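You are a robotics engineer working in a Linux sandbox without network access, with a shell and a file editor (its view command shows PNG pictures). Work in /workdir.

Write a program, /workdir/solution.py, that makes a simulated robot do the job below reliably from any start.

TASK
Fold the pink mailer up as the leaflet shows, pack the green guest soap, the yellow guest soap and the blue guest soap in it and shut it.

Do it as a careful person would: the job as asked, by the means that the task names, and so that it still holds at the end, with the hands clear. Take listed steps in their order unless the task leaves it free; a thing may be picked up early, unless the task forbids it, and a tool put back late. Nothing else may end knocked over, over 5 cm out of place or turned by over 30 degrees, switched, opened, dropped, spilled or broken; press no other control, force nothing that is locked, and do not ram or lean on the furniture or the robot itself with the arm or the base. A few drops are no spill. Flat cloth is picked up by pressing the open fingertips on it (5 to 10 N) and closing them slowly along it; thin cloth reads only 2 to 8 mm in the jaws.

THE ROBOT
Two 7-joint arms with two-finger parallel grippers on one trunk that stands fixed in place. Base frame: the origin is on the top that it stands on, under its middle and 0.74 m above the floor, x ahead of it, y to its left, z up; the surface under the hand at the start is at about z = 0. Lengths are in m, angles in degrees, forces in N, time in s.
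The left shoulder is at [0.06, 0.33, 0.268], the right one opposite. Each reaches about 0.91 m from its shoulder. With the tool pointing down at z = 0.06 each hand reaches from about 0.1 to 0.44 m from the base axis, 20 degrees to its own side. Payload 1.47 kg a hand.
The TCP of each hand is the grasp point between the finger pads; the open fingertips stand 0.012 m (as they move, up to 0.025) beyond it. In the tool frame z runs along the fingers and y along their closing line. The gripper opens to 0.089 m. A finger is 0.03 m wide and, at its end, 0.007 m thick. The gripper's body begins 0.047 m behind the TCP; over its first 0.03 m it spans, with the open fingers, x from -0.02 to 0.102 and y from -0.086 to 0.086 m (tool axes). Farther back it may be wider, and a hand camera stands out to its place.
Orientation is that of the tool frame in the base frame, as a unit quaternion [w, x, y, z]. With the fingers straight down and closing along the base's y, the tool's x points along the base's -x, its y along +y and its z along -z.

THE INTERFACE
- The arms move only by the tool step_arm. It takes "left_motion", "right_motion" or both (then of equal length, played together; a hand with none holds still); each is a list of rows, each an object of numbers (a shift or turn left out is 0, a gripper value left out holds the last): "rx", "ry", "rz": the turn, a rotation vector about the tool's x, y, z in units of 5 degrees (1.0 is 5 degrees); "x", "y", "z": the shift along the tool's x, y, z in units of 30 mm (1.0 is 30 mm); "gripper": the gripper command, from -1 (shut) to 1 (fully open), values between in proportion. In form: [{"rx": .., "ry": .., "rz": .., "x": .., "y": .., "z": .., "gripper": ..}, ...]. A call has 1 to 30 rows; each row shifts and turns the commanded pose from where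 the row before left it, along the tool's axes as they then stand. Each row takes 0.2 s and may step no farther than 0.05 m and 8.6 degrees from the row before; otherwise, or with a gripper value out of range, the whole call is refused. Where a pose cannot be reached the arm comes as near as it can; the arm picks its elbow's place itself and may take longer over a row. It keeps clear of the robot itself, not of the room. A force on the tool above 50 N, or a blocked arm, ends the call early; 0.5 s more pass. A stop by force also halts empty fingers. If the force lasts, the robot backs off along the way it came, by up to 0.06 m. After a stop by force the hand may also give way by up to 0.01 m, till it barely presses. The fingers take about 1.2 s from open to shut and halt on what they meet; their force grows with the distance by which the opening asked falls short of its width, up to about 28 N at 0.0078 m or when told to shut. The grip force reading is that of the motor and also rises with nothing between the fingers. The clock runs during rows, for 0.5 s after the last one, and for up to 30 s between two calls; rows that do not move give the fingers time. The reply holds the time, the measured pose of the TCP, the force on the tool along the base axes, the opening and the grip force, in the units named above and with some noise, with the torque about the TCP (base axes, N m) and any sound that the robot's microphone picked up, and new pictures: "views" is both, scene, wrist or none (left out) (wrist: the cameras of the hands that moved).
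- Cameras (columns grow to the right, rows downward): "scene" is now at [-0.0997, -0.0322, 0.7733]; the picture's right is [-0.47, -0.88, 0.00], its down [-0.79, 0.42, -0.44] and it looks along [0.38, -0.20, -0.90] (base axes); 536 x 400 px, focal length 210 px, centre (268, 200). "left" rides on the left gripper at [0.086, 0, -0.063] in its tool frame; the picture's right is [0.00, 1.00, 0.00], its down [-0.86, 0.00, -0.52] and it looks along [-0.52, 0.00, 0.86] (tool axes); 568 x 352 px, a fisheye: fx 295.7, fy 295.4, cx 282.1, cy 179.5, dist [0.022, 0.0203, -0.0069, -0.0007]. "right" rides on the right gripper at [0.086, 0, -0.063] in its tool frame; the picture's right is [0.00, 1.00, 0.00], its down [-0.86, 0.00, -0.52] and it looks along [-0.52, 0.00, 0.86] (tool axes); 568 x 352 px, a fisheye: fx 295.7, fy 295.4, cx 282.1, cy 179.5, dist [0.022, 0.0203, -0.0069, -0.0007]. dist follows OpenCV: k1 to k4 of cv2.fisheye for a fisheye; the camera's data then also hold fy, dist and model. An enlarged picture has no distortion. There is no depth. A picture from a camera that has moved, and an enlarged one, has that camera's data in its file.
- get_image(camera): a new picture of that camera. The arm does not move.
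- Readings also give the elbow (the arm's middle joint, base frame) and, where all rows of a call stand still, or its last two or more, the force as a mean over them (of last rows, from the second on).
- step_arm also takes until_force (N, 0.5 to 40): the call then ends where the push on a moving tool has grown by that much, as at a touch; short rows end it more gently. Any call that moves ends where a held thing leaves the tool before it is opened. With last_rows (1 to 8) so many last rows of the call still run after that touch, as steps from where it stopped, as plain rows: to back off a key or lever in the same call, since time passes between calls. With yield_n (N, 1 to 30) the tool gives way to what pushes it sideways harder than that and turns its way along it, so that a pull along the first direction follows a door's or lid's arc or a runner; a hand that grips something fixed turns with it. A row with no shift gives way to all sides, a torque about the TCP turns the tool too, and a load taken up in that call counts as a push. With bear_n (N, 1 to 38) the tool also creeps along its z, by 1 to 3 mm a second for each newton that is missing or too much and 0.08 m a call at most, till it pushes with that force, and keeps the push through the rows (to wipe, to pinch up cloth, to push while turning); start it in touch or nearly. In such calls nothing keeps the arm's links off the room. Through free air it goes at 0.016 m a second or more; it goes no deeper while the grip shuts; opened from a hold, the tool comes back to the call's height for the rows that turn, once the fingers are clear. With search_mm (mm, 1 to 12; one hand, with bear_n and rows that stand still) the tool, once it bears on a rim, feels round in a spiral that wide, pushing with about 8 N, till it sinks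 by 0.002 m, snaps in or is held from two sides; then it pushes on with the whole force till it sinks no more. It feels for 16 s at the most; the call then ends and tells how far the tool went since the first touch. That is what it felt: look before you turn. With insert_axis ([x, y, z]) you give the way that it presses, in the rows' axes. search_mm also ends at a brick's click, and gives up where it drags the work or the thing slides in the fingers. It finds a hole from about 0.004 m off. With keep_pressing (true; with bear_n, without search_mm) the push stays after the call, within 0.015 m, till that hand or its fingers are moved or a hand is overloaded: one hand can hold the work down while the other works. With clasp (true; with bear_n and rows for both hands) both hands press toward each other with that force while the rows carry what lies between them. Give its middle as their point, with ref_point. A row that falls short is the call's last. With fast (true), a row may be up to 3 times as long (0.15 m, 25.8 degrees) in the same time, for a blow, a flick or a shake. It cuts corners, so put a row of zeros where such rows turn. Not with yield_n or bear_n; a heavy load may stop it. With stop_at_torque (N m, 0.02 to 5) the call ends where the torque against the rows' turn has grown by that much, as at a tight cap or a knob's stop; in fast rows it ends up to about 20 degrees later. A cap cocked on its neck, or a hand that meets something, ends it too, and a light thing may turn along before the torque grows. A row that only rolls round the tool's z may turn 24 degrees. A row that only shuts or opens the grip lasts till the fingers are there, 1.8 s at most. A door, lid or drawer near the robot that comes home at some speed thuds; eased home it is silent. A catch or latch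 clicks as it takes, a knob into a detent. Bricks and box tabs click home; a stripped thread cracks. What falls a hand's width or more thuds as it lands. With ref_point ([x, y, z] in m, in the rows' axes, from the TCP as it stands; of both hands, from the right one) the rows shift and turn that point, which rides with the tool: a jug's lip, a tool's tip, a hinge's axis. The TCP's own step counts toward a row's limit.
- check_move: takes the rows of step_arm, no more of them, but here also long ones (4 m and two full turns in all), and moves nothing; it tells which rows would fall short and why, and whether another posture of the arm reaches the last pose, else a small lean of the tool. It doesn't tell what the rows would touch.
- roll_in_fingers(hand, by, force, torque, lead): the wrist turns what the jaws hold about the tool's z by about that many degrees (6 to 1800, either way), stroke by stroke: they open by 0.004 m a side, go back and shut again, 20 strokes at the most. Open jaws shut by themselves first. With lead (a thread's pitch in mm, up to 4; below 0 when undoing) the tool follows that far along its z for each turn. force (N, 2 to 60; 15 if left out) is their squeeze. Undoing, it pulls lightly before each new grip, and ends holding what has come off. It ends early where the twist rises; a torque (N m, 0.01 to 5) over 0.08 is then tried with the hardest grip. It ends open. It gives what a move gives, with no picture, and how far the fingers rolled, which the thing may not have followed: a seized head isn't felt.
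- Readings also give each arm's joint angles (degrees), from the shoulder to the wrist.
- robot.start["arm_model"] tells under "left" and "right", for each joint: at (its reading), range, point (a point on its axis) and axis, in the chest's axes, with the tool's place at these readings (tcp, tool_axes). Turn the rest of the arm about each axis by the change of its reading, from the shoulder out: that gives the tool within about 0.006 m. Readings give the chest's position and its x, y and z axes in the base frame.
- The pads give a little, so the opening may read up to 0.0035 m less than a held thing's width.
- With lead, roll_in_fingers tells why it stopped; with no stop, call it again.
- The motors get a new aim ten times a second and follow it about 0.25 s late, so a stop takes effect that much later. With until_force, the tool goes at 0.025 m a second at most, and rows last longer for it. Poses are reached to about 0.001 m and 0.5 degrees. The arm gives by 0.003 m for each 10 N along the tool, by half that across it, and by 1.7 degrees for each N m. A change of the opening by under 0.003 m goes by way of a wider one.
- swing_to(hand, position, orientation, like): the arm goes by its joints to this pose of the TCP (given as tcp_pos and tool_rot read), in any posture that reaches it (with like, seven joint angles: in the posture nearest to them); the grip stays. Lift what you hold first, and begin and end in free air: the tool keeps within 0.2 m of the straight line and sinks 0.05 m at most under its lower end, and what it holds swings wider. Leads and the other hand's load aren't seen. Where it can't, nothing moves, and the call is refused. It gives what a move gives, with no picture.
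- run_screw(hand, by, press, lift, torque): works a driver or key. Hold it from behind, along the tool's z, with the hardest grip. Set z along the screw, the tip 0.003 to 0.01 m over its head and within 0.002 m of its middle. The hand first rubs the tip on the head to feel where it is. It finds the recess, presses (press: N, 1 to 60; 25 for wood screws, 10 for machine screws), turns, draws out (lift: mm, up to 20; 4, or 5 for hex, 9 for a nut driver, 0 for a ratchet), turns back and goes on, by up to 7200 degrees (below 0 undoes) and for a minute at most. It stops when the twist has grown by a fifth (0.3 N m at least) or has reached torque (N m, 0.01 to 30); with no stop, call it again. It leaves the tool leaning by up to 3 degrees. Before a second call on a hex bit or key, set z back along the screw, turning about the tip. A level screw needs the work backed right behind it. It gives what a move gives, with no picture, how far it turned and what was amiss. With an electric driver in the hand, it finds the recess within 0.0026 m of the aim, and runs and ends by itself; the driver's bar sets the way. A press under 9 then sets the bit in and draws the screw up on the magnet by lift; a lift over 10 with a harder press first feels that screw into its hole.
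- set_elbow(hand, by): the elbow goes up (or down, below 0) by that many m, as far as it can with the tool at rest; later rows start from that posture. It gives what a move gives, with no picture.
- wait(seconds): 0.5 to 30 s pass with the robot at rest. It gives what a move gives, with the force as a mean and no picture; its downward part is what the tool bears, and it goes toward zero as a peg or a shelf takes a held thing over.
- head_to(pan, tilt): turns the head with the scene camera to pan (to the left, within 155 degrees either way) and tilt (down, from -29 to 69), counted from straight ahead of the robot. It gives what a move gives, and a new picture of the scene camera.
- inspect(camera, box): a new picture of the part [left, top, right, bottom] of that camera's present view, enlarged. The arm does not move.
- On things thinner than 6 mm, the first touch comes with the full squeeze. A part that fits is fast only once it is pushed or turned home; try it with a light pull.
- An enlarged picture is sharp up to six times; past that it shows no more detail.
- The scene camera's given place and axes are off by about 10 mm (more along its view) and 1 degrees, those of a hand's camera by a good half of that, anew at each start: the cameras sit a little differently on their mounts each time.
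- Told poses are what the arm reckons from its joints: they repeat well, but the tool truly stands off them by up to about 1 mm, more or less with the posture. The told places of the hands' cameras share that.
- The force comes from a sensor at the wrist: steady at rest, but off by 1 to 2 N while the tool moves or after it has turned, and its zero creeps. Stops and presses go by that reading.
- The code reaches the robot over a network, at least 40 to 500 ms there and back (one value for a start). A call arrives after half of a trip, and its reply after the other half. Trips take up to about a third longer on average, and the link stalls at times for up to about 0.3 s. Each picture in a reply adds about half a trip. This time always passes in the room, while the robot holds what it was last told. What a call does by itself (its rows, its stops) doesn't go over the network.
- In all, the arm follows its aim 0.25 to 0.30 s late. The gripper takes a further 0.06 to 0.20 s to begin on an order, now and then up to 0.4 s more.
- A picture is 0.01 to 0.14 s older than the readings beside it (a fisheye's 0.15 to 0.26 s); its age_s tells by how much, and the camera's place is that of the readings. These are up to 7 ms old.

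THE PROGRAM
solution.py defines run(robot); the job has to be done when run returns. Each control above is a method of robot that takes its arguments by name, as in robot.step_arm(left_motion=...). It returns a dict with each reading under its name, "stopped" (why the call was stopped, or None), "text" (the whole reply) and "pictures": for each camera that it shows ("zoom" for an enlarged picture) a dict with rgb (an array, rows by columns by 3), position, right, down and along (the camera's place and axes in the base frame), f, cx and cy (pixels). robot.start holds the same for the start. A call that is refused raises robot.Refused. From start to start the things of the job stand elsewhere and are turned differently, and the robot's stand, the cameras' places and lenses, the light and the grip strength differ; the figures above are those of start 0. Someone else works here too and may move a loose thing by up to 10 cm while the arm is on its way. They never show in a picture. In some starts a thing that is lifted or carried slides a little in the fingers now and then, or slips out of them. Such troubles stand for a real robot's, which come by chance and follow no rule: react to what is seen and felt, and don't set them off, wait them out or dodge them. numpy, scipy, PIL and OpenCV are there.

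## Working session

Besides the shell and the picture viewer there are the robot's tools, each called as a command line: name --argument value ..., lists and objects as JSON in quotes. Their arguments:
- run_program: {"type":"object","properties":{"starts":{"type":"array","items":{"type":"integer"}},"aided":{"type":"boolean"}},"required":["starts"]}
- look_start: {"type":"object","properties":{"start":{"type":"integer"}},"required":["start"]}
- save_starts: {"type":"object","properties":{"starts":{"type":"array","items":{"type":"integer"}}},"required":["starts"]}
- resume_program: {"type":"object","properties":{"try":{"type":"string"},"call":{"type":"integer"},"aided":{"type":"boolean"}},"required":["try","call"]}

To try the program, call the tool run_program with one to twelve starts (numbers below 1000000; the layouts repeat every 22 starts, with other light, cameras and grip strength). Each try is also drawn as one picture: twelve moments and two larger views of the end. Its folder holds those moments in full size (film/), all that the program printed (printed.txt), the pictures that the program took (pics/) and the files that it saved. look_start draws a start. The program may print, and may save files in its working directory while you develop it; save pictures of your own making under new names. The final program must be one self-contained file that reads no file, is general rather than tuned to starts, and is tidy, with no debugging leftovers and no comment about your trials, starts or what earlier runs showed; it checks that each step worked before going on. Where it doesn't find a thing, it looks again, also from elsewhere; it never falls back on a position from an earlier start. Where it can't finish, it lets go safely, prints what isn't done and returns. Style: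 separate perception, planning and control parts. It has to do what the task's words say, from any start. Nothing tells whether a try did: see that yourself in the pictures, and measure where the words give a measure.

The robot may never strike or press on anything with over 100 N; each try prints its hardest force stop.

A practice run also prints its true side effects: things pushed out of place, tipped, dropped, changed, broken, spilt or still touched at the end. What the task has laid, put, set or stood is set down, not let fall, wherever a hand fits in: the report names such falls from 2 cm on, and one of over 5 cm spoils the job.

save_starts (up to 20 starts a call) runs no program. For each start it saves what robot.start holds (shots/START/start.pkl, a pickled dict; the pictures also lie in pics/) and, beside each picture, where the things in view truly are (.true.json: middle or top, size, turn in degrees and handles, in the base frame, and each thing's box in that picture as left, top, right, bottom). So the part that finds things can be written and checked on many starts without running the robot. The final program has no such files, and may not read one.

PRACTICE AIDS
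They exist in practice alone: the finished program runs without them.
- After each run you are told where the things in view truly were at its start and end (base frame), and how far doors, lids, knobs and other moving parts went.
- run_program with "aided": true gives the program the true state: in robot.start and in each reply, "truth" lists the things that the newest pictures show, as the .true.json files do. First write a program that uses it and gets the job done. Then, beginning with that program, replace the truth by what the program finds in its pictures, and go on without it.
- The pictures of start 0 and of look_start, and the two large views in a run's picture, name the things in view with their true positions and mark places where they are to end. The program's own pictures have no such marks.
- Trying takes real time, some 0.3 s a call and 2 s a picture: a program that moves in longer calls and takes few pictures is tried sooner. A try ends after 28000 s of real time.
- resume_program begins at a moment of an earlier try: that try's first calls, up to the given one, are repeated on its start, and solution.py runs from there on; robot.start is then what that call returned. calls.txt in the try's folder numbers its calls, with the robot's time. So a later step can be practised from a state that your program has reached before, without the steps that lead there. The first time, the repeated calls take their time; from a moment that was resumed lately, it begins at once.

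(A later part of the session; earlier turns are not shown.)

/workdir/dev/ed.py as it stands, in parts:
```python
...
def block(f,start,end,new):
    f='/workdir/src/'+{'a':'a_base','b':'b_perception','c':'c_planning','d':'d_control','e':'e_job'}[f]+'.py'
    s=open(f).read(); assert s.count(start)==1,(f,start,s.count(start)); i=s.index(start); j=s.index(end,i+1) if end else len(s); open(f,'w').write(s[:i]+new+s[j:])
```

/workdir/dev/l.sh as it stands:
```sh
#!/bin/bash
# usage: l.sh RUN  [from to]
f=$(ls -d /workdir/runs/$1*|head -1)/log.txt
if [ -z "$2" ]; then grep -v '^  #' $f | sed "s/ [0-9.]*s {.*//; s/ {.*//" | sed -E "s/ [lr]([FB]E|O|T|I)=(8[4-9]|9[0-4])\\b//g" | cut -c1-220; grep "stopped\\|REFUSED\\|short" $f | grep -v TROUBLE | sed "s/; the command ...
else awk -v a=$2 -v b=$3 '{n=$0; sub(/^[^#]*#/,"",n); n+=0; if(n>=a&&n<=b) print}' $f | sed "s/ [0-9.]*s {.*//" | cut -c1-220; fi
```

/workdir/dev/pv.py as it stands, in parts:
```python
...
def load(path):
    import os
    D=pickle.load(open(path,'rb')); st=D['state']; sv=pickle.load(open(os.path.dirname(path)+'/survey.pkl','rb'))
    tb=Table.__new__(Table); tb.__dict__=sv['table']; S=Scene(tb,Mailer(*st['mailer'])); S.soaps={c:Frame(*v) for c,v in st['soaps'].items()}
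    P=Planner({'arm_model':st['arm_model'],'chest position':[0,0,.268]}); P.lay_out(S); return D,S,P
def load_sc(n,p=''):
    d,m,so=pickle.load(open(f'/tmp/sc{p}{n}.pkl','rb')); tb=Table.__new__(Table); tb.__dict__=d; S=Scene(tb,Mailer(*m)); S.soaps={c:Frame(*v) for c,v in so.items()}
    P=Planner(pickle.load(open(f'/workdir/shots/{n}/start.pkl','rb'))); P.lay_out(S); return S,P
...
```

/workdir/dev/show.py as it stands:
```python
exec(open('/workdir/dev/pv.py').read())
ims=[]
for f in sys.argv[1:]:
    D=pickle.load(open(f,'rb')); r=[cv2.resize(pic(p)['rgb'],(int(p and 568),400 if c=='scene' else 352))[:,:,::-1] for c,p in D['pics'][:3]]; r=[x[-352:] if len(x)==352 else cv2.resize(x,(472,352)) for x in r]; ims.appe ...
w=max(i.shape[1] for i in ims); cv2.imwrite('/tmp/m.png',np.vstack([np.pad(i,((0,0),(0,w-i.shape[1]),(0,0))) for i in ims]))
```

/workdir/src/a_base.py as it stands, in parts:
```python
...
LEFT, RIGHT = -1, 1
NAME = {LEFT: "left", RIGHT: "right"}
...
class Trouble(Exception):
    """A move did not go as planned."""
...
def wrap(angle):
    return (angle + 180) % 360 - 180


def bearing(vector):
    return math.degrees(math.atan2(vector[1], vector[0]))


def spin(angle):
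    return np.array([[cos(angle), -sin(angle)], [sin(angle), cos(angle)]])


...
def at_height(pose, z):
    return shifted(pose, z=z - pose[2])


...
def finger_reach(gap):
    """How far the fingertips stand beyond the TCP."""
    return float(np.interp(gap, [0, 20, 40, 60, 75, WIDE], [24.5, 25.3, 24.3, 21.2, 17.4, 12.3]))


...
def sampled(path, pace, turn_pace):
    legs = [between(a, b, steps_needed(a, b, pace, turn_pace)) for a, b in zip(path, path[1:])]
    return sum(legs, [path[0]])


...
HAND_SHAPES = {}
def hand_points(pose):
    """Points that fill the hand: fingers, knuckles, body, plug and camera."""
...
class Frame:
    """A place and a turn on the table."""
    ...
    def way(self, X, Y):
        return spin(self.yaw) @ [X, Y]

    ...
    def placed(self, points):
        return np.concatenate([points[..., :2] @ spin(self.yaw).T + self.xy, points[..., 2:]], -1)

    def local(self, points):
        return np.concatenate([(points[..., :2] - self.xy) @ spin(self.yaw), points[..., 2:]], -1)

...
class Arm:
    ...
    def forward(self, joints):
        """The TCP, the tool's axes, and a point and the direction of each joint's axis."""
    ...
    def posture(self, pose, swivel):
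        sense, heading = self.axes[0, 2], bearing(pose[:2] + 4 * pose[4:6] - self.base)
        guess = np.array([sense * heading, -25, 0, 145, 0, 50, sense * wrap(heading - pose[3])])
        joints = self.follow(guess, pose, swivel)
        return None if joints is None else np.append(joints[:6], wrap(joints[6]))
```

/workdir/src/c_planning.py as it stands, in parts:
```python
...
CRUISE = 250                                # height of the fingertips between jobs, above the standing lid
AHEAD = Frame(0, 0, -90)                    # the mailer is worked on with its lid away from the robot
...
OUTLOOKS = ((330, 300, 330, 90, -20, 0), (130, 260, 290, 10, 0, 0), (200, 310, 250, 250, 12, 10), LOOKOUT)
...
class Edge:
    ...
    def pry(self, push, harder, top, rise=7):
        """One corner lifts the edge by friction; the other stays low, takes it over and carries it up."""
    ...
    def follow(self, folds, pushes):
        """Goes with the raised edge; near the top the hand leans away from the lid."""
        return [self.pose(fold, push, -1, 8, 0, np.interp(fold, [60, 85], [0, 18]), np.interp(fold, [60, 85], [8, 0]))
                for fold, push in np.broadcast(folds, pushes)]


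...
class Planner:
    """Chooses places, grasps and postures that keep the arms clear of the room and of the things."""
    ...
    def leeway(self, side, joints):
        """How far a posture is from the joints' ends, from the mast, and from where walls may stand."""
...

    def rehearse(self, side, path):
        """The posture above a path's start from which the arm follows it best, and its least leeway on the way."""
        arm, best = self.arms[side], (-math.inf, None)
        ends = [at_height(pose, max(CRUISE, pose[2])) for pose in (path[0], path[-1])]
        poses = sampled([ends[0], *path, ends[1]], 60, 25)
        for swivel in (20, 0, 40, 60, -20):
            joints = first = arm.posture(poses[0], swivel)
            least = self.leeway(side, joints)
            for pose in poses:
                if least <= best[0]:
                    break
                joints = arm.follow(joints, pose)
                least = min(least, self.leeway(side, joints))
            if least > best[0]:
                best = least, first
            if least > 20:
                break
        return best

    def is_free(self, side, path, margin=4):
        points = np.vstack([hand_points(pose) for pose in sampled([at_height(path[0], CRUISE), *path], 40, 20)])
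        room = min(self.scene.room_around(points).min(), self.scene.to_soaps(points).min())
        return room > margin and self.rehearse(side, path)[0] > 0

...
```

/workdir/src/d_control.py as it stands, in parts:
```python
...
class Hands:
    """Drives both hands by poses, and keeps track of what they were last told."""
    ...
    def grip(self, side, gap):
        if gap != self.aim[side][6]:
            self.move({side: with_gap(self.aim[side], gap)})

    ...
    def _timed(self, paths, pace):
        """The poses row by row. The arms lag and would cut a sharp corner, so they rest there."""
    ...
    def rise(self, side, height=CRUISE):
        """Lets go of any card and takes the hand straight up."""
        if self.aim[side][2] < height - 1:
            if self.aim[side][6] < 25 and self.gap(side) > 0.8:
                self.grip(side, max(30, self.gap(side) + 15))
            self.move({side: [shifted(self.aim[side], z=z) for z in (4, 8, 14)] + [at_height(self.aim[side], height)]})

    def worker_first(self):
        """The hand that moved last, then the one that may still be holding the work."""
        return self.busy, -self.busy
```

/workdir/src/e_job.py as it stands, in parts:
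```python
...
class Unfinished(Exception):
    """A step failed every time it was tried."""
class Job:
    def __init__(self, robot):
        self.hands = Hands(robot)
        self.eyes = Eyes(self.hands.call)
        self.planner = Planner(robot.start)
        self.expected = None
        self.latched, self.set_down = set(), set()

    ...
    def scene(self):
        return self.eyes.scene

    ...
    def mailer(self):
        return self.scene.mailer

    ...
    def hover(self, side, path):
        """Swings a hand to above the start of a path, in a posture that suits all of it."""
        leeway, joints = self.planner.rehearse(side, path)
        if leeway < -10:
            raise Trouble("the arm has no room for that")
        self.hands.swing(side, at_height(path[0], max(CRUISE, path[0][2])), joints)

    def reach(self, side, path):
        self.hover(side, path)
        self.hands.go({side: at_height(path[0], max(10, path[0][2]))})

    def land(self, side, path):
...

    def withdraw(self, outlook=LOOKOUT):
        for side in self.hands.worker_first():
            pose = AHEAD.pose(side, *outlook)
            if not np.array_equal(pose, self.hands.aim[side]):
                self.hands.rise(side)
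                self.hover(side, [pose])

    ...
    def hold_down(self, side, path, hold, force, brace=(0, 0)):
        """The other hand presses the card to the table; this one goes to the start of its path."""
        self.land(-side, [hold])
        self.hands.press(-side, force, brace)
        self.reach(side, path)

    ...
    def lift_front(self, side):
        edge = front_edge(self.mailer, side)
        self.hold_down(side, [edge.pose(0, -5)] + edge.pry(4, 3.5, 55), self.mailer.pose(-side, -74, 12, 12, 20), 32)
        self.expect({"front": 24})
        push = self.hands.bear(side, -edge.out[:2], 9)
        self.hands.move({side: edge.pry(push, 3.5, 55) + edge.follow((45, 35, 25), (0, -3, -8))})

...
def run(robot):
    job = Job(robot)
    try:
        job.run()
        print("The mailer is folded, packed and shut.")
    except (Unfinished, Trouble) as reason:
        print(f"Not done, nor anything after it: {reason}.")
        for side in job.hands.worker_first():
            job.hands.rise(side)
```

resume_program --try "084_start16" --call 269 --aided true

```text
start 16: the program ran to its end; ended at 865 s after 85 calls; force stops 1, the hardest at 50 N; side effects: none; picture: runs/085_start16/film.png
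truly, at the start (base frame, m): pink mailer middle [0.143, -0.045, 0.002], turned -88.0 degrees; green guest soap middle [0.342, 0.171, 0.01], turned -135.0 degrees; pink mailer inside top [0.147, -0.045, 0.003], turned -88.0 degrees; yellow guest soap middle [0.182, 0.256, 0.01], turned 6.0 degrees; blue guest soap middle [0.217, -0.326, 0.01], turned 120.0 degrees; mailer leaflet middle [0.503, -0.093, 0.133], turned -92.0 degrees; coffee soap bar middle [0.378, 0.33, 0.029], turned -92.0 degrees; pink mailer right lid wing middle [0.303, -0.15, 0.002], turned to 0.0 degrees (shut 90.0, open 0.0); pink mailer left lid wing middle [0.294, 0.072, 0.002], turned to 0.0 degrees (shut 90.0, open 0.0); pink mailer right back ear middle [0.225, -0.164, 0.002], turned to 0.0 degrees (shut 90.0, open 0.0); pink mailer tuck flap middle [0.371, -0.036, 0.002], turned to -0.0 degrees (shut 90.0, open 0.0); pink mailer lid middle [0.298, -0.039, 0.002], turned to -0.0 degrees (shut 90.0, open 0.0); pink mailer back wall middle [0.222, -0.042, 0.002], turned to -0.0 degrees (shut 90.0, open 0.0); pink mailer left back ear middle [0.215, 0.08, 0.002], turned to 0.0 degrees (shut 90.0, open 0.0); pink mailer right outer wall middle [0.149, -0.175, 0.002], turned to -0.0 degrees (shut 90.0, open 0.0); pink mailer right wall top middle [0.15, -0.205, 0.002], turned to 0.0 degrees (shut 90.0, open 0.0)
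truly, at the end (base frame, m): pink mailer middle [0.251, -0.055, 0.002], turned -91.0 degrees; green guest soap middle [0.262, 0.385, 0.01], turned -165.0 degrees; pink mailer inside top [0.255, -0.055, 0.003], turned -91.0 degrees; yellow guest soap middle [0.199, 0.447, 0.01], turned 40.0 degrees; blue guest soap middle [0.227, -0.39, 0.01], turned 160.0 degrees; pink mailer right lid wing middle [0.334, -0.167, 0.099], turned to 0.0 degrees (shut 90.0, open 0.0); pink mailer tuck flap middle [0.354, -0.056, 0.169], turned to 0.2 degrees (shut 90.0, open 0.0); pink mailer lid middle [0.335, -0.056, 0.099], turned to 7.1 degrees (shut 90.0, open 0.0); pink mailer left lid wing middle [0.337, 0.055, 0.099], turned to 0.0 degrees (shut 90.0, open 0.0); pink mailer right back ear middle [0.313, -0.178, 0.024], turned to -8.4 degrees (shut 90.0, open 0.0); coffee soap bar middle [0.378, 0.33, 0.029], turned -92.0 degrees; pink mailer right inner wall middle [0.248, -0.244, 0.002], turned to -0.0 degrees (shut 90.0, open 0.0); pink mailer right wall top middle [0.248, -0.215, 0.002], turned to 0.2 degrees (shut 90.0, open 0.0); pink mailer right outer wall middle [0.249, -0.185, 0.002], turned to -0.0 degrees (shut 90.0, open 0.0); mailer leaflet middle [0.503, -0.093, 0.133], turned -92.0 degrees; pink mailer left inner wall middle [0.253, 0.134, 0.002], turned to 0.1 degrees (shut 90.0, open 0.0)
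truly, parts that move: pink mailer right lid wing turns from 90 (shut) to 0 (open) degrees: 0 at the start, 0 to 0 on the way, 0 at the end; pink mailer left lid wing turns from 90 (shut) to 0 (open) degrees: 0 at the start, 0 to 0 on the way, 0 at the end; pink mailer right back ear turns from 90 (shut) to 0 (open) degrees: 0 at the start, -20.2 to 0 on the way, -8.4 at the end; pink mailer tuck flap turns from 90 (shut) to 0 (open) degrees: -0 at the start, -0.1 to 3.6 on the way, 0.2 at the end; pink mailer lid turns from 90 (shut) to 0 (open) degrees: -0 at the start, -0 to 19.6 on the way, 7.1 at the end; pink mailer back wall turns from 90 (shut) to 0 (open) degrees: -0 at the start, -0 to 144.8 on the way, 67.7 at the end; pink mailer left back ear turns from 90 (shut) to 0 (open) degrees: 0 at the start, -20.2 to 165.6 on the way, 84 at the end; pink mailer right outer wall turns from 90 (shut) to 0 (open) degrees: -0 at the start, -0 to 0.3 on the way, -0 at the end
Not done, nor anything after it: folding the left ears.
```

```bash
cd /workdir && dev/l.sh 085; dev/l.sh 085 274 302 | cut -c1-170; python3 dev/show.py $(ls runs/085_start16/*_look.pkl | tail -3)
```

```text
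LOOK #273 (253,-54,-90.0) B=87 L=6 lFE=-11 lBE=-4 rFE=-12 rBE=-8
TRUE      (252,-54,-90.0) B=87 L=8 lFE=-11 lBE=-9 rFE=-12 rBE=-9
ACT #273 fold_ears [-1]
LOOK #300 (252,-55,-89.9) B=76 L=5 lBE=97 rFE=-11 rBE=-7
TRUE      (251,-55,-90.2) B=76 L=8 lBE=97 rFE=-11 rBE=-8
ACT #300 fold_ears [-1]
LOOK #327 (252,-55,-90.4) B=71 L=7 rFE=-10 rBE=-6
TRUE      (251,-55,-90.6) B=71 L=7 rFE=-10 rBE=-8
ACT #327 fold_ears [-1]
LOOK #354 (251,-55,-90.7) B=68 L=7 rFE=-9 rBE=-6
TRUE      (251,-55,-90.8) B=68 L=7 rFE=-9 rBE=-8
  #274 step_ t623 l[-294.8,51.9,329.6] F[-2,0,1] g0.0 r[185.2,52.3,324.7] F[0,1,0] g73.5 
  #275 swing t627 l[-294.7,51.9,329.6] F[-2,0,2] g0.0 r[75.7,-20.4,249.4] F[0,1,0] g88.5 
  #276 step_ t629 l[-294.7,52.0,329.6] F[-2,0,1] g0.0 r[75.7,-20.6,57.3] F[0,1,0] g88.5 
  #278 step_ t631 l[-294.8,52.0,329.6] F[-2,0,2] g0.0 r[75.6,-19.5,12.1] F[0,1,0] g88.5 
  #279 step_ t634 l[-294.8,51.9,329.6] F[-2,0,1] g0.0 r[75.8,-19.5,2.4] F[3,-2,13] g89.1 
  #280 step_ t636 l[-294.8,52.0,329.6] F[-2,0,2] g0.0 r[75.7,-19.5,2.3] F[2,0,17] g89.1 
  #281 step_ t636 l[-294.8,52.0,329.6] F[-2,0,2] g0.0 r[75.8,-19.5,2.3] F[2,1,19] g89.1 
  #282 swing t640 l[-167.6,85.5,249.7] F[-1,1,0] g0.0 r[75.9,-19.5,2.3] F[2,1,19] g89.1 
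  #283 step_ t642 l[-168.3,85.6,61.3] F[-1,1,1] g0.0 r[75.9,-19.5,2.3] F[2,1,20] g89.1 
  #284 step_ t651 l[-168.4,4.1,34.6] F[0,-1,0] g0.0 r[75.9,-19.5,2.2] F[2,1,19] g89.1 
  #285 step_ t658 l[-66.4,32.6,17.8] F[0,-2,0] g0.0 r[75.9,-19.5,2.1] F[1,1,19] g89.7 
  #286 wait t663 l[-66.4,32.7,18.0] F[0,-2,0] g0.0 r[75.9,-19.5,2.1] F[2,1,19] g89.7 
  #287 step_ t667 l[-125.6,-14.9,90.0] F[0,-1,0] g0.0 r[75.9,-19.5,2.1] F[1,1,18] g89.7 
  #288 step_ t674 l[-89.7,-14.4,11.7] F[1,-1,0] g0.0 r[75.9,-19.5,2.1] F[2,1,19] g89.7 
  #289 step_ t676 l[-67.0,-30.4,11.0] F[1,0,0] g0.0 r[75.9,-19.5,2.1] F[1,1,18] g89.7 
  #290 wait t681 l[-67.2,-30.3,10.9] F[1,0,0] g0.0 r[75.9,-19.5,2.1] F[1,1,18] g89.7 
  #291 step_ t685 l[-125.1,-35.4,90.0] F[1,-1,-1] g0.0 r[75.9,-19.5,2.0] F[2,2,18] g89.7 
  #292 step_ t687 l[-125.4,-35.1,250.2] F[0,0,0] g0.0 r[75.9,-19.5,2.0] F[2,1,18] g89.7 
  #293 swing t691 l[-294.5,51.8,330.1] F[-2,0,1] g0.0 r[75.9,-19.5,2.0] F[2,1,18] g89.7 
  #294 step_ t694 l[-294.4,51.8,330.3] F[-2,0,2] g0.0 r[79.1,-22.2,249.5] F[0,1,0] g88.5 
  #295 step_ t695 l[-294.4,51.8,330.2] F[-2,0,2] g0.0 r[78.9,-22.3,250.0] F[0,2,0] g0.0 
  #296 swing t699 l[-294.4,51.8,330.2] F[-2,0,2] g0.0 r[185.7,51.5,329.8] F[0,1,0] g0.0 
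LOOK #300 (252,-55,-89.9) B=76 L=5 lBE=97 rFE=-11 rBE=-7
ACT #300 fold_ears [-1]
  #301 step_ t705 l[-294.6,53.2,330.2] F[-3,0,2] g0.0 r[184.5,53.0,326.4] F[0,1,1] g78.9 
  #302 swing t708 l[-294.6,53.2,330.3] F[-2,0,2] g0.0 r[75.8,-19.6,250.0] F[0,1,0] g88.5 
```

```bash
cd /workdir && grep -n -i "stop" runs/085_start16/calls.txt | cut -c1-300 | head; sed -n '192,200p' runs/085_start16/calls.txt | cut -c1-200; dev/l.sh 084 187 200 | cut -c1-150
```

```text
192 395.5 s step_arm
193 397.5 s step_arm
194 398.7 s step_arm
195 400.4 s step_arm
196 402.5 s swing_to
197 403.5 s step_arm
198 404.6 s step_arm
199 406.6 s step_arm
200 413.4 s step_arm
LOOK #187 (240,-15,-89.7) B=70 L=7
ACT #187 lift_front [1]
  #188 swing t388 l[73.9,11.4,249.6] F[-2,0,2] g0.0 r[225.2,63.6,330.1] F[0,0,1] g0.0 
  #189 step_ t390 l[73.9,11.5,56.9] F[-2,0,2] g0.0 r[225.1,63.6,330.1] F[0,0,1] g0.0 
  #191 step_ t392 l[73.6,11.5,11.8] F[-2,0,1] g0.0 r[225.1,63.6,330.1] F[0,0,1] g0.0 
  #192 step_ t396 l[74.7,12.4,2.5] F[-5,-2,12] g0.0 r[225.1,63.6,330.1] F[0,0,1] g0.0 
  #193 step_ t398 l[74.8,12.4,2.3] F[-5,-1,26] g0.0 r[225.1,63.5,330.2] F[0,0,0] g0.0 
  #194 step_ t399 l[74.8,12.4,2.3] F[-3,-2,28] g0.0 r[225.1,63.5,330.2] F[0,0,0] g0.0 
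  #195 step_ t400 l[74.8,12.4,2.3] F[-3,-2,28] g0.0 r[225.0,63.6,329.9] F[0,1,1] g27.9 
  #196 swing t404 l[74.8,12.4,2.3] F[-3,-2,28] g0.0 r[75.7,-126.6,249.5] F[0,0,0] g27.9 
  #197 step_ t406 l[74.8,12.4,2.3] F[-3,-2,28] g0.0 r[75.5,-126.2,10.0] F[0,1,0] g27.9 
  #198 step_ t410 l[74.8,12.4,2.3] F[-3,-2,28] g0.0 r[75.2,-126.2,-0.2] F[2,0,6] g27.9 
  #199 step_ t412 l[74.8,13.2,2.3] F[-3,0,27] g0.0 r[75.8,-120.2,-0.0] F[1,-13,6] g27.9 
  #200 step_ t419 l[74.6,16.8,2.4] F[-2,5,26] g0.0 r[74.2,-122.0,13.0] F[0,0,0] g27.9 
```

```bash
cd /workdir && paste runs/084_start16/calls.txt runs/085_start16/calls.txt | awk '{d=$2-$6; if (d-p>0.15||p-d>0.15) print; p=d}' | head -12; grep -v "^ " runs/085_start16/printed.txt | head
```

```text
196 403.7 s swing_to	196 402.5 s swing_to
197 406.0 s step_arm	197 403.5 s step_arm
198 409.8 s step_arm	198 404.6 s step_arm
203 426.6 s swing_to	203 420.4 s swing_to
225 507.1 s step_arm	225 501.0 s step_arm
232 518.2 s step_arm	232 512.3 s step_arm
233 520.5 s swing_to	233 515.2 s swing_to
234 521.5 s step_arm	234 517.0 s step_arm
238 527.0 s step_arm	238 522.2 s step_arm
270 625.6 s step_arm	270 617.6 s get_image
271 629.3 s swing_to	271 618.1 s get_image
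272 631.3 s step_arm	272 618.5 s get_image
Not done, nor anything after it: folding the left ears.
```

```bash
cd /workdir && cat > solution.py <<'E'
def run(robot):
    print(robot.start["text"][:1300])
    robot.get_image(camera="scene")
    robot.head_to(pan=150, tilt=-20)
E
```

```text
(no output)
```

resume_program --try "085_start16" --call 196

```text
start 16: the program ran to its end; ended at 406 s after 2 calls; force stops 1, the hardest at 50 N; side effects: mailer is still touched; picture: runs/086_start16/film.png
truly, at the start (base frame, m): pink mailer middle [0.143, -0.045, 0.002], turned -88.0 degrees; green guest soap middle [0.342, 0.171, 0.01], turned -135.0 degrees; pink mailer inside top [0.147, -0.045, 0.003], turned -88.0 degrees; yellow guest soap middle [0.182, 0.256, 0.01], turned 6.0 degrees; blue guest soap middle [0.217, -0.326, 0.01], turned 120.0 degrees; mailer leaflet middle [0.503, -0.093, 0.133], turned -92.0 degrees; coffee soap bar middle [0.378, 0.33, 0.029], turned -92.0 degrees; pink mailer right lid wing middle [0.303, -0.15, 0.002], turned to 0.0 degrees (shut 90.0, open 0.0); pink mailer left lid wing middle [0.294, 0.072, 0.002], turned to 0.0 degrees (shut 90.0, open 0.0); pink mailer right back ear middle [0.225, -0.164, 0.002], turned to 0.0 degrees (shut 90.0, open 0.0); pink mailer tuck flap middle [0.371, -0.036, 0.002], turned to -0.0 degrees (shut 90.0, open 0.0); pink mailer lid middle [0.298, -0.039, 0.002], turned to -0.0 degrees (shut 90.0, open 0.0); pink mailer back wall middle [0.222, -0.042, 0.002], turned to -0.0 degrees (shut 90.0, open 0.0); pink mailer left back ear middle [0.215, 0.08, 0.002], turned to 0.0 degrees (shut 90.0, open 0.0); pink mailer right outer wall middle [0.149, -0.175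, 0.002], turned to -0.0 degrees (shut 90.0, open 0.0); pink mailer right wall top middle [0.15, -0.205, 0.002], turned to 0.0 degrees (shut 90.0, open 0.0)
truly, at the end (base frame, m): pink mailer middle [0.239, -0.013, 0.002], turned -90.0 degrees; green guest soap middle [0.262, 0.385, 0.01], turned -165.0 degrees; pink mailer inside top [0.243, -0.013, 0.003], turned -90.0 degrees; yellow guest soap middle [0.199, 0.447, 0.01], turned 40.0 degrees; blue guest soap middle [0.227, -0.39, 0.01], turned 160.0 degrees; pink mailer right outer wall middle [0.24, -0.143, 0.002], turned to 0.3 degrees (shut 90.0, open 0.0); pink mailer right back ear middle [0.301, -0.135, 0.025], turned to 0.0 degrees (shut 90.0, open 0.0); pink mailer right wall top middle [0.24, -0.173, 0.002], turned to -0.0 degrees (shut 90.0, open 0.0); pink mailer back wall middle [0.301, -0.013, 0.026], turned to 67.8 degrees (shut 90.0, open 0.0); pink mailer right front ear middle [0.163, -0.135, 0.002], turned to 0.2 degrees (shut 90.0, open 0.0); pink mailer right lid wing middle [0.324, -0.124, 0.1], turned to 0.0 degrees (shut 90.0, open 0.0); pink mailer right inner wall middle [0.24, -0.202, 0.002], turned to -0.0 degrees (shut 90.0, open 0.0); pink mailer front wall middle [0.161, -0.013, 0.002], turned to 0.1 degrees (shut 90.0, open 0.0); pink mailer lid middle [0.324, -0.012, 0.099], turned to 7.1 degrees (shut 90.0, open 0.0); pink mailer tuck flap middle [0.343, -0.012, 0.169], turned to 0.4 degrees (shut 90.0, open 0.0); pink mailer left back ear middle [0.3, 0.11, 0.025], turned to 0.1 degrees (shut 90.0, open 0.0)
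truly, parts that move: pink mailer right lid wing turns from 90 (shut) to 0 (open) degrees: 0 at the start, 0 to 0 on the way, 0 at the end; pink mailer left lid wing turns from 90 (shut) to 0 (open) degrees: 0 at the start, 0 to 0 on the way, 0 at the end; pink mailer right back ear turns from 90 (shut) to 0 (open) degrees: 0 at the start, 0 to 0 on the way, 0 at the end; pink mailer tuck flap turns from 90 (shut) to 0 (open) degrees: -0 at the start, -0.1 to 3.6 on the way, 0.4 at the end; pink mailer lid turns from 90 (shut) to 0 (open) degrees: -0 at the start, -0 to 19.6 on the way, 7.1 at the end; pink mailer back wall turns from 90 (shut) to 0 (open) degrees: -0 at the start, -0 to 124.5 on the way, 67.8 at the end; pink mailer left back ear turns from 90 (shut) to 0 (open) degrees: 0 at the start, 0 to 0.1 on the way, 0.1 at the end; pink mailer right outer wall turns from 90 (shut) to 0 (open) degrees: -0 at the start, -0 to 0.3 on the way, 0.3 at the end
t: 402.5
left_tcp_pos: [0.2521, -0.0889, 0.0272]
left_tool_rot: [0.007, 0.818, 0.575, 0.0]
left_wrist_force: [-0.4, -0.1, 2.7]
left_ft_torque: [-0.12, 0.02, 0.01]
left_grip_width: 0.0
left_grip_force: 22.5
left_joint angles: [47.4, 19.2, 17.4, 131.2, -11.6, 30.1, 144.1]
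left_elbow: [0.146, 0.2141, 0.5279]
right_tcp_pos: [0.229, -0.099, 0.3303]
right_tool_rot: [-0.007, 0.679, 0.726, 0.11]
right_wrist_force: [1.5, -0.1, 2.1]
right_ft_torque: [0.05, 0.26, 0.01]
right_grip_width: 0.0279
right_grip_force: 0.2
right_joint angles: [24.7, -53.1, 18.4, 142.2, 18.0, 77.2, -58.4]
right_elbow: [-0.133, -0.3999, 0.4839]
the left wrist leant on something, up to 10 N
chest position: [0.0001, 0.0002, 0.2681]
chest axes: [[1.0, -0.0001, -0.0002], [0.0001, 1.0, 0.0001], [0.0002, -0.0001, 1.0]]
head pan, tilt: [0.1, 68.7]
stops so far: 1, the hardest at 50 N
stopped (left hand): the force on the tool passed its limit at 50 N (the readings are from after the stop); the commanded pose is now the measured one
```

```bash
cd /workdir
cat > dev/mock.py <<'E'
exec(open('/workdir/dev/pv.py').read())
for f in sorted(glob.glob('/workdir/src/[de]*.py')): exec(compile(open(f).read(),f,'exec'))
import json
from scipy.spatial.distance import cdist
def truth(n):
    T={}
    for f in glob.glob('/workdir/shots/%d/pics/*.true.json'%n):
        for t in json.load(open(f))['things']: T[t['name']]=t
    return T
def real_scene(n):
    for f in sorted(glob.glob('/workdir/runs/*/survey.pkl'))[::-1]:
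        d=f.rsplit('/',1)[0]
        if int(d.split('start')[1])%22==n and glob.glob(d+'/00[23]?_look.pkl'):
            return load(sorted(glob.glob(d+'/00[23]?_look.pkl'))[0])[1]
    return load_sc(n,'p')[0]
def links(arm,j):
    tcp,tool,pts,_=arm.forward(j); c=[pts[1],pts[3],pts[5],tcp-tool[:,2]*130]
    return np.vstack([np.linspace(a,b,14) for a,b in zip(c,c[1:])]),tcp,tool
def body(arm,j,gap):
    L,tcp,tool=links(arm,j); hand_points(np.r_[np.zeros(6),gap]); H=HAND_SHAPES[round(gap)]; H=H[H[:,2]>-160]
    return np.vstack([L,tcp+tool[:,2]*finger_reach(gap)+H@tool.T]),np.r_[np.full(14,50),np.full(14,42),np.full(14,38),np.zeros(len(H))]
class MockHands(Hands):
    def __init__(s,P,start):
        s.P=P; s.last=start; s.aim={q:Hands.measured(s,q) for q in NAME}; s.J={q:np.array(start[NAME[q]+'_joint angles']) for q in NAME}; s.busy=LEFT; s.notes=[]
    heard=property(lambda s:'click',lambda s,v:None)
    def joints(s,side): return s.J[side]
    def apart(s):
        (a,ra),(b,rb)=[body(s.P.arms[q],s.J[q],s.aim[q][6]) for q in NAME]; return (cdist(a,b)-ra[:,None]-rb).min()
    def swing(s,side,pose,joints):
        s.aim[side]=pose; d=[]; l=[]; z=[]
        for j in np.linspace(s.J[side],joints,14): s.J[side]=j; d.append(s.apart()); l.append(s.P.leeway(side,j))
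        s.notes.append(('S'+NAME[side][0],min(d),min(l)))
    def move(s,paths,pace=35,alarms=6):
        rows=s._timed(paths,max(pace,25)); s.busy=min(paths); d=[1e3]; l=[1e3]
        for k in range(len(rows[min(rows)])):
            for q in rows:
                s.aim[q]=rows[q][k]; j=s.P.arms[q].follow(s.J[q],rows[q][k]); l.append(s.P.leeway(q,j))
                if j is None: raise Trouble('mock: out of reach')
                s.J[q]=j
            if k%3==0 or k==len(rows[q])-1: d.append(s.apart())
        if s.notes and s.notes[-1][0]=='m': o=s.notes.pop(); d.append(o[1]); l.append(o[2])
        s.notes.append(('m',min(d),min(l)))
    def settle(s,*a): pass
    def wait(s,*a): pass
    def gap(s,side): return s.aim[side][6]
    def measured(s,side,gap=None): return s.aim[side]
    def press(s,side,*a): s.move({side:at_height(s.aim[side],2)})
    def bear(s,side,way,force): s.move({side:at_height(s.aim[side],0)}); return 3
    def pinch(s,side,t): s.grip(side,0)
    def holds(s,*a): return True
    def set_down(s,side,path,width):
        Hands.set_down(s,side,path,width); S=s.P.scene; c=s.eyes.colour; so=S.soaps[c]
        t=Frame(*path[-1][:2],so.yaw+path[-1][3]-path[0][3]); S.soaps[c]=Frame(*t.placed(-so.local(path[0][:2])),t.yaw)
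class MockEyes:
    def __init__(s,S): s.S=S; s.scene=None; s.noise=None
    def turn_head(s): pass
    def all_views(s): return []
    def survey(s,v): s.scene=s.S
    def look(s,e):
        if s.noise: e=s.noise(s.scene.mailer,e)
        s.scene.mailer=e; return True
    def confirm(s,c): pass
    def confirm_soap(s,cam,c): s.colour=c; return s.scene.soaps[c]
def mock(n,S=None,verbose=1,until=None,hook=None,noise=None):
    start=pickle.load(open(f'/workdir/shots/{n}/start.pkl','rb'))
    class R: pass
    R.start=start; J=Job(R); J.hands=MockHands(J.planner,start); J.eyes=J.hands.eyes=MockEyes(S or real_scene(n)); real=J.attempt; J.acts=[]
    def attempt(action,*a):
        if action.__name__==until: raise Unfinished('until')
        J.hands.notes=[]; t=time.process_time(); J.eyes.noise=noise if action.__name__=='push' else None; real(action,*a); N=J.hands.notes; M=J.mailer
        J.acts.append((action.__name__,min([x[1] for x in N if x[0]!='m']+[999]),min([x[1] for x in N]+[999]),min([x[2] for x in N]+[999]),time.process_time()-t))
        if hook: hook(J,action.__name__)
        if verbose: print('%-10s (%.0f,%.0f,%.0f) %.0fs'%(action.__name__,*M.xy,wrap(M.yaw),time.process_time()-t),' '.join('%s%.0f'%x[:2]+('/%.0f'%x[2] if x[2]<5 else '') for x in N[-14:]),flush=True)
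    J.attempt=attempt; J.end='done'
    try: J.run()
    except Unfinished as e: J.end=str(e)
    return J
if __name__=='__main__' and sys.argv[0].endswith('mock.py'): print(mock(int(sys.argv[1])).end)
E
time python3 dev/mock.py 16
```

```text
Traceback (most recent call last):
  File "/workdir/dev/mock.py", line 78, in <module>
    if __name__=='__main__' and sys.argv[0].endswith('mock.py'): print(mock(int(sys.argv[1])).end)
                                                                       ~~~~^^^^^^^^^^^^^^^^^^
  File "/workdir/dev/mock.py", line 67, in mock
    R.start=start; J=Job(R); J.hands=MockHands(J.planner,start); J.eyes=J.hands.eyes=MockEyes(S or real_scene(n)); real=J.attempt; J.acts=[]
                                     ~~~~~~~~~^^^^^^^^^^^^^^^^^
  File "/workdir/dev/mock.py", line 24, in __init__
    s.P=P; s.last=start; s.aim={q:Hands.measured(s,q) for q in NAME}; s.J={q:np.array(start[NAME[q]+'_joint angles']) for q in NAME}; s.busy=LEFT; s.notes=[]
                                  ~~~~~~~~~~~~~~^^^^^
  File "/workdir/src/d_control.py", line 37, in measured
    gap, tail = self.gap(side) if gap is None else gap, -axes[:, 2]
                ~~~~~~~~^^^^^^
  File "/workdir/dev/mock.py", line 45, in gap
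    def gap(s,side): return s.aim[side][6]
                            ^^^^^
AttributeError: 'MockHands' object has no attribute 'aim'

real	0m0.731s
user	0m0.651s
sys	0m0.123s
```

```bash
cd /workdir && sed -i 's/Hands.measured(s,q) for q/Hands.measured(s,q,WIDE) for q/' dev/mock.py && time python3 dev/mock.py 16
```

```text
survey     (144,-46,-87) 0s m206/-104 Sr239/-104 Sl380/-45 Sr310 Sl151 Sr151 Sl250 Sr303 Sl338
park_one   (144,-46,-87) 2s Sl290 m256 Sl258
park_one   (144,-46,-87) 1s Sl380 m341 Sl341
park_one   (144,-46,-87) 1s Sr298 m296 Sr326
clasp      (100,10,-90) 0s Sl224 Sr104 m84 Sl169 m249 Sr249
raise_lid  (100,10,-90) 0s Sl259 m279 Sr229 m81 Sr223 m275 Sl275
clasp      (190,-100,-90) 0s Sl276 Sr118 m98 Sl140 m368 Sr345
stand_lid  (190,-100,-90) 0s Sl265 m266 Sr224 m82 Sr171 m265 Sl265
carry      (240,-15,-90) 0s Sl25 m26 Sl103
lift_front (240,-15,-90) 0s Sl71 m77 Sr29 m16 Sr37 m71 Sl71
fold_front (240,-15,-90) 0s Sl165 m179 Sr127 m13 Sr116 m165 Sl188
carry      (255,-55,-90) 0s Sr128 m129 Sr171
fold_back  (255,-55,-90) 0s Sl296 m304 Sr175 m71 Sr166 m302 Sl295
fold_ears  (255,-55,-90) 0s Sr262 m271 Sl235 m9 Sl163 m262 Sr285
lift_side  (255,-55,-90) 0s Sr262 m271 Sl264 m84 Sl252 m262 Sr285
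lock_side  (255,-55,-90) 0s Sr262 m271 Sl144 m14 Sl142 m262 Sr285
carry      (255,55,-90) 0s Sl204 m206 Sl301
fold_ears  (255,55,-90) 1s Sl299 m315 Sr243 m67 Sr169 m313 Sl299
lift_side  (255,55,-90) 0s Sl299 m315 Sr272 m104 Sr263 m313 Sl299
lock_side  (255,55,-90) 0s Sl299 m315 Sr148 m63 Sr147 m313 Sl299
pack_next  (255,55,-90) 1s Sr337 m63 Sr63
carry      (255,-55,-90) 0s Sl299 m204 Sl204
pack_next  (255,-55,-90) 1s Sl366 m160 Sl165
pack_next  (255,-55,-90) 1s Sl317 m63 Sl63
pack_next  (255,-55,-90) 3s Sl297 m280 Sl282
pack_next  (255,-55,-90) 1s Sl366 m113 Sl113
carry      (255,55,-90) 0s Sr299 m204 Sr204
fold_wing  (255,55,-90) 0s Sl214 m219 Sr58 m6 Sr48 m214 Sl214
carry      (255,-55,-90) 0s Sl299 m204 Sl204
fold_wing  (255,-55,-90) 0s Sr214 m219 Sl58 m6 Sl48 m214 Sr214
carry      (245,-130,-90) 0s Sl204 m133 Sl133
bend_tuck  (245,-130,-90) 0s Sl176 m184 Sr98 m20 Sr67 m179 Sl179
fold_tuck  (245,-130,-90) 0s Sl176 m184 Sr96 m36 Sr96 m179 Sl179
fold_lid   (245,-130,-90) 0s Sl176 m184 Sr109 m23 Sr100 m179 Sl179
tuck_in    (245,-130,-90) 0s Sl176 m184 Sr102 m40 Sr104 m179 Sl179
press_lid  (245,-130,-90) 0s Sl176 m184 Sr98 m24 Sr107 m179 Sl179
done
real	0m19.060s
user	0m19.174s
sys	0m0.060s
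```

```bash
cd /workdir && python3 - <<'E'
import sys; sys.path.insert(0,'dev'); from ed import *
sub('c','''    def rehearse(self, side, path):
        """The posture above a path's start from which the arm follows it best, and its least leeway on the way."""
        arm, best = self.arms[side], (-math.inf, None)
        ends = [at_height(pose, max(CRUISE, pose[2])) for pose in (path[0], path[-1])]
        poses = sampled([ends[0], *path, ends[1]], 60, 25)
''','''    def way_in(self, side, pose):
        """From a gate on the arm's own side, where it can swing freely, round its base to above a pose."""
        base = self.arms[side].base
        radius, heading = np.linalg.norm(pose[:2] - base), bearing(pose[:2] - base)
        outward = 10 * side - heading
        stages = np.linspace([280, heading + outward, CRUISE, pose[3] + outward, 0, 0, pose[6]],
                             [radius, heading, max(CRUISE, pose[2]), *pose[3:]], 2 + int(abs(outward) / 12))
        return [np.array([*(base + spin(heading)[:, 0] * radius), *rest]) for radius, heading, *rest in stages]

    def rehearse(self, side, path):
        """The least leeway on the way in, along a path and out again, and the posture at the gate that gives most."""
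        arm, best = self.arms[side], (-math.inf, None)
        poses = self.way_in(side, path[0]) + path + self.way_in(side, path[-1])[::-1]
        poses = sampled(poses, 90, 25)
''')
sub('c',"sampled([at_height(path[0], CRUISE), *path], 40, 20)])","sampled(self.way_in(side, path[0]) + path, 40, 20)])")
sub('e','''        """Swings a hand to above the start of a path, in a posture that suits all of it."""''','''        """Brings a hand to above the start of a path, in a posture that suits all of it."""''')
sub('e','''        self.hands.swing(side, at_height(path[0], max(CRUISE, path[0][2])), joints)
''','''        gate, *way_in = self.planner.way_in(side, path[0])
        self.hands.swing(side, gate, joints)
        self.at_work.append(side)
        self.hands.move({side: way_in})
''')
block('e','    def withdraw(','    def survey(','''    def withdraw(self, outlook):
        """Lifts the hands off, takes them out in the reverse order of their coming, and swings them to an outlook."""
        hands = self.hands
        hands.let_go()
        while self.at_work:
            side = self.at_work.pop()
            hands.move({side: self.planner.way_in(side, hands.aim[side])[::-1]})
        for side in NAME:
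            pose = AHEAD.pose(side, *outlook)
            if not np.array_equal(pose, hands.aim[side]):
                hands.swing(side, pose, self.planner.arms[side].posture(pose, 20))

''')
sub('e',"        self.expected = None\n        self.latched","        self.expected, self.at_work = None, []\n        self.latched")
sub('e','''        for side in job.hands.worker_first():
            job.hands.rise(side)
''','''        job.hands.let_go()
''')
s=open('src/d_control.py').read(); s=s[:s.index('    def worker_first')]+'''    def let_go(self):
        """Lifts the hand that moved last, then the one that may still be holding the work."""
        for side in (self.busy, -self.busy):
            self.rise(side)
'''; open('src/d_control.py','w').write(s)
sub('e','''    def reach(self, side, path):
        self.hover(side, path)
''','''    def reach(self, side, path):
        if side not in self.at_work:
            self.hover(side, path)
''')
sub('e','''        self.hold_down(side, [edge.pose(0, -5)] + edge.pry(4, 3.5, 55), self.mailer.pose(-side, -74, 12, 12, 20), 32)
''','''        path = [edge.pose(0, -5)] + edge.pry(4, 3.5, 55)
        self.hover(side, path)                  # the holding arm will bar the way there
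        self.hold_down(side, path, self.mailer.pose(-side, -74, 12, 12, 20), 32)
''')
E
python3 dev/mock.py 16
cat > /tmp/t6.py <<'E'
exec(open('dev/mock.py').read())
for n in range(22):
    st=pickle.load(open(f'shots/{n}/start.pkl','rb')); print(n,(np.array(st['left_tcp_pos'])*1000).round(),(np.array(st['right_tcp_pos'])*1000).round(),round(st['left_joint angles'][2]),round(st['right_joint angles'][2]),end=' | ' if n%2==0 else '\n')
P=Planner(st)
for o in OUTLOOKS: print([[round(P.leeway(s,P.arms[s].posture(AHEAD.pose(s,*o),sw))) for sw in (0,20,40,60)] for s in NAME])
E
python3 /tmp/t6.py
```

```text
survey     (144,-46,-87) 0s m206/-104 Sl232/-45 Sr359/-104 Sl311/-33 Sr151/-32 Sl151/-33 Sr246/-32 Sl303 Sr338
park_one   (144,-46,-87) 2s Sl314 m285/4 Sl326
park_one   (144,-46,-87) 2s Sl314 m287 Sl287
park_one   (144,-46,-87) 1s Sr315 m303/4 Sr353
clasp      (100,10,-90) 0s Sl375 m224 Sr189 m84 Sl392 Sr374
raise_lid  (100,10,-90) 1s Sl379 m271 Sr334 m81 Sl340 Sr340
clasp      (190,-100,-90) 0s Sl375 m276 Sr251 m98 Sl399 Sr380
stand_lid  (190,-100,-90) 0s Sl377 m265 Sr317 m82 Sl390 Sr375
carry      (240,-15,-90) 0s Sr380 m129 Sr380
lift_front (240,-15,-90) 0s Sr380 m277 Sl284 m16 Sl386 Sr380
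fold_front (240,-15,-90) 0s Sl378 m165 Sr253 m13 Sl361 Sr380
carry      (255,-55,-90) 0s Sr380 m128 Sr380
fold_back  (255,-55,-90) 0s Sl375 m302 Sr336 m71 Sl389 Sr374
fold_ears  (255,-55,-90) 1s Sr377 m262 Sl334 m9 Sl390 Sr376
lift_side  (255,-55,-90) 0s Sr377 m262 Sl344 m84 Sl391 Sr376
lock_side  (255,-55,-90) 1s Sr377 m262 Sl337 m14 Sl384 Sr376
carry      (255,55,-90) 0s Sl377 m204 Sl376
fold_ears  (255,55,-90) 0s Sl376 m309 Sr339 m67 Sl370 Sr379
lift_side  (255,55,-90) 0s Sl376 m309 Sr351 m104 Sl397 Sr380
lock_side  (255,55,-90) 0s Sl376 m309 Sr344 m63 Sl369 Sr376
pack_next  (255,55,-90) 1s Sr380 m63 Sr380
carry      (255,-55,-90) 0s Sl376 m204 Sl376
pack_next  (255,-55,-90) 2s Sl380 m160 Sl380
pack_next  (255,-55,-90) 2s Sl380 m63 Sl380
pack_next  (255,-55,-90) 4s Sl316 m277 Sl278
pack_next  (255,-55,-90) 2s Sl380 m113 Sl380
carry      (255,55,-90) 0s Sr375 m204 Sr376
fold_wing  (255,55,-90) 0s Sl380 m214 Sr196 m6 Sl409 Sr376
carry      (255,-55,-90) 0s Sl376 m204 Sl376
fold_wing  (255,-55,-90) 0s Sr380 m214 Sl196 m6 Sl363 Sr380
carry      (245,-130,-90) 0s Sl377 m133 Sl377
bend_tuck  (245,-130,-90) 0s Sl380 m176 Sr244 m4 Sl407 Sr380
fold_tuck  (245,-130,-90) 0s Sl380 m176 Sr234 m25 Sl410 Sr380
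fold_lid   (245,-130,-90) 0s Sl380 m176 Sr232 m23 Sl417 Sr375
tuck_in    (245,-130,-90) 0s Sl380 m176 Sr243 m40 Sl431 Sr380
press_lid  (245,-130,-90) 0s Sl380 m176 Sr231 m24 Sl392 Sr380
done
0 [460. -46. 234.] [ 392. -425.  310.] 12 34 | 1 [462.   8. 243.] [ 415. -336.  302.] 15 44
2 [459. -55. 239.] [ 387. -516.  261.] 5 24 | 3 [186. 710. 269.] [387.  53. 291.] -2 5
4 [ 68. 730. 328.] [454.  89. 285.] -2 5 | 5 [386. -65. 290.] [  68. -730.  263.] 5 -2
6 [ 68. 730. 260.] [458.  67. 234.] 0 4 | 7 [456. -80. 250.] [  68. -731.  263.] 14 0
8 [370. 523. 342.] [456.  79. 271.] 12 4 | 9 [ 69. 731. 252.] [463.  17. 300.] 0 11
10 [390. -36. 310.] [ 402. -499.  284.] 5 36 | 11 [491. -26. 299.] [ 371. -466.  341.] 14 26
12 [ 69. 730. 326.] [463.  10. 259.] -2 11 | 13 [462. -12. 315.] [ 396. -369.  309.] 11 37
14 [458. -70. 212.] [  69. -730.  278.] 14 -3 | 15 [462. -30. 318.] [ 409. -377.  272.] 8 40
16 [419. 196. 308.] [ 352. -172.  337.] -15 -25 | 17 [389. 250. 314.] [ 375. -112.  314.] -17 -12
18 [ 68. 731. 314.] [454.  90. 290.] -1 6 | 19 [460. -53. 260.] [  72. -730.  341.] 4 -1
20 [386. 542. 341.] [495.  11. 313.] 5 15 | 21 [186. 710. 232.] [386.  64. 289.] 7 4
[[-51, 32, 78, -3], [-51, 32, 77, -3]]
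[[-91, -33, 42, 42], [-91, -33, 42, 42]]
[[-38, 34, 5, 5], [-38, 34, 5, 5]]
[[-45, 52, 11, -8], [-45, 52, 10, -8]]
```

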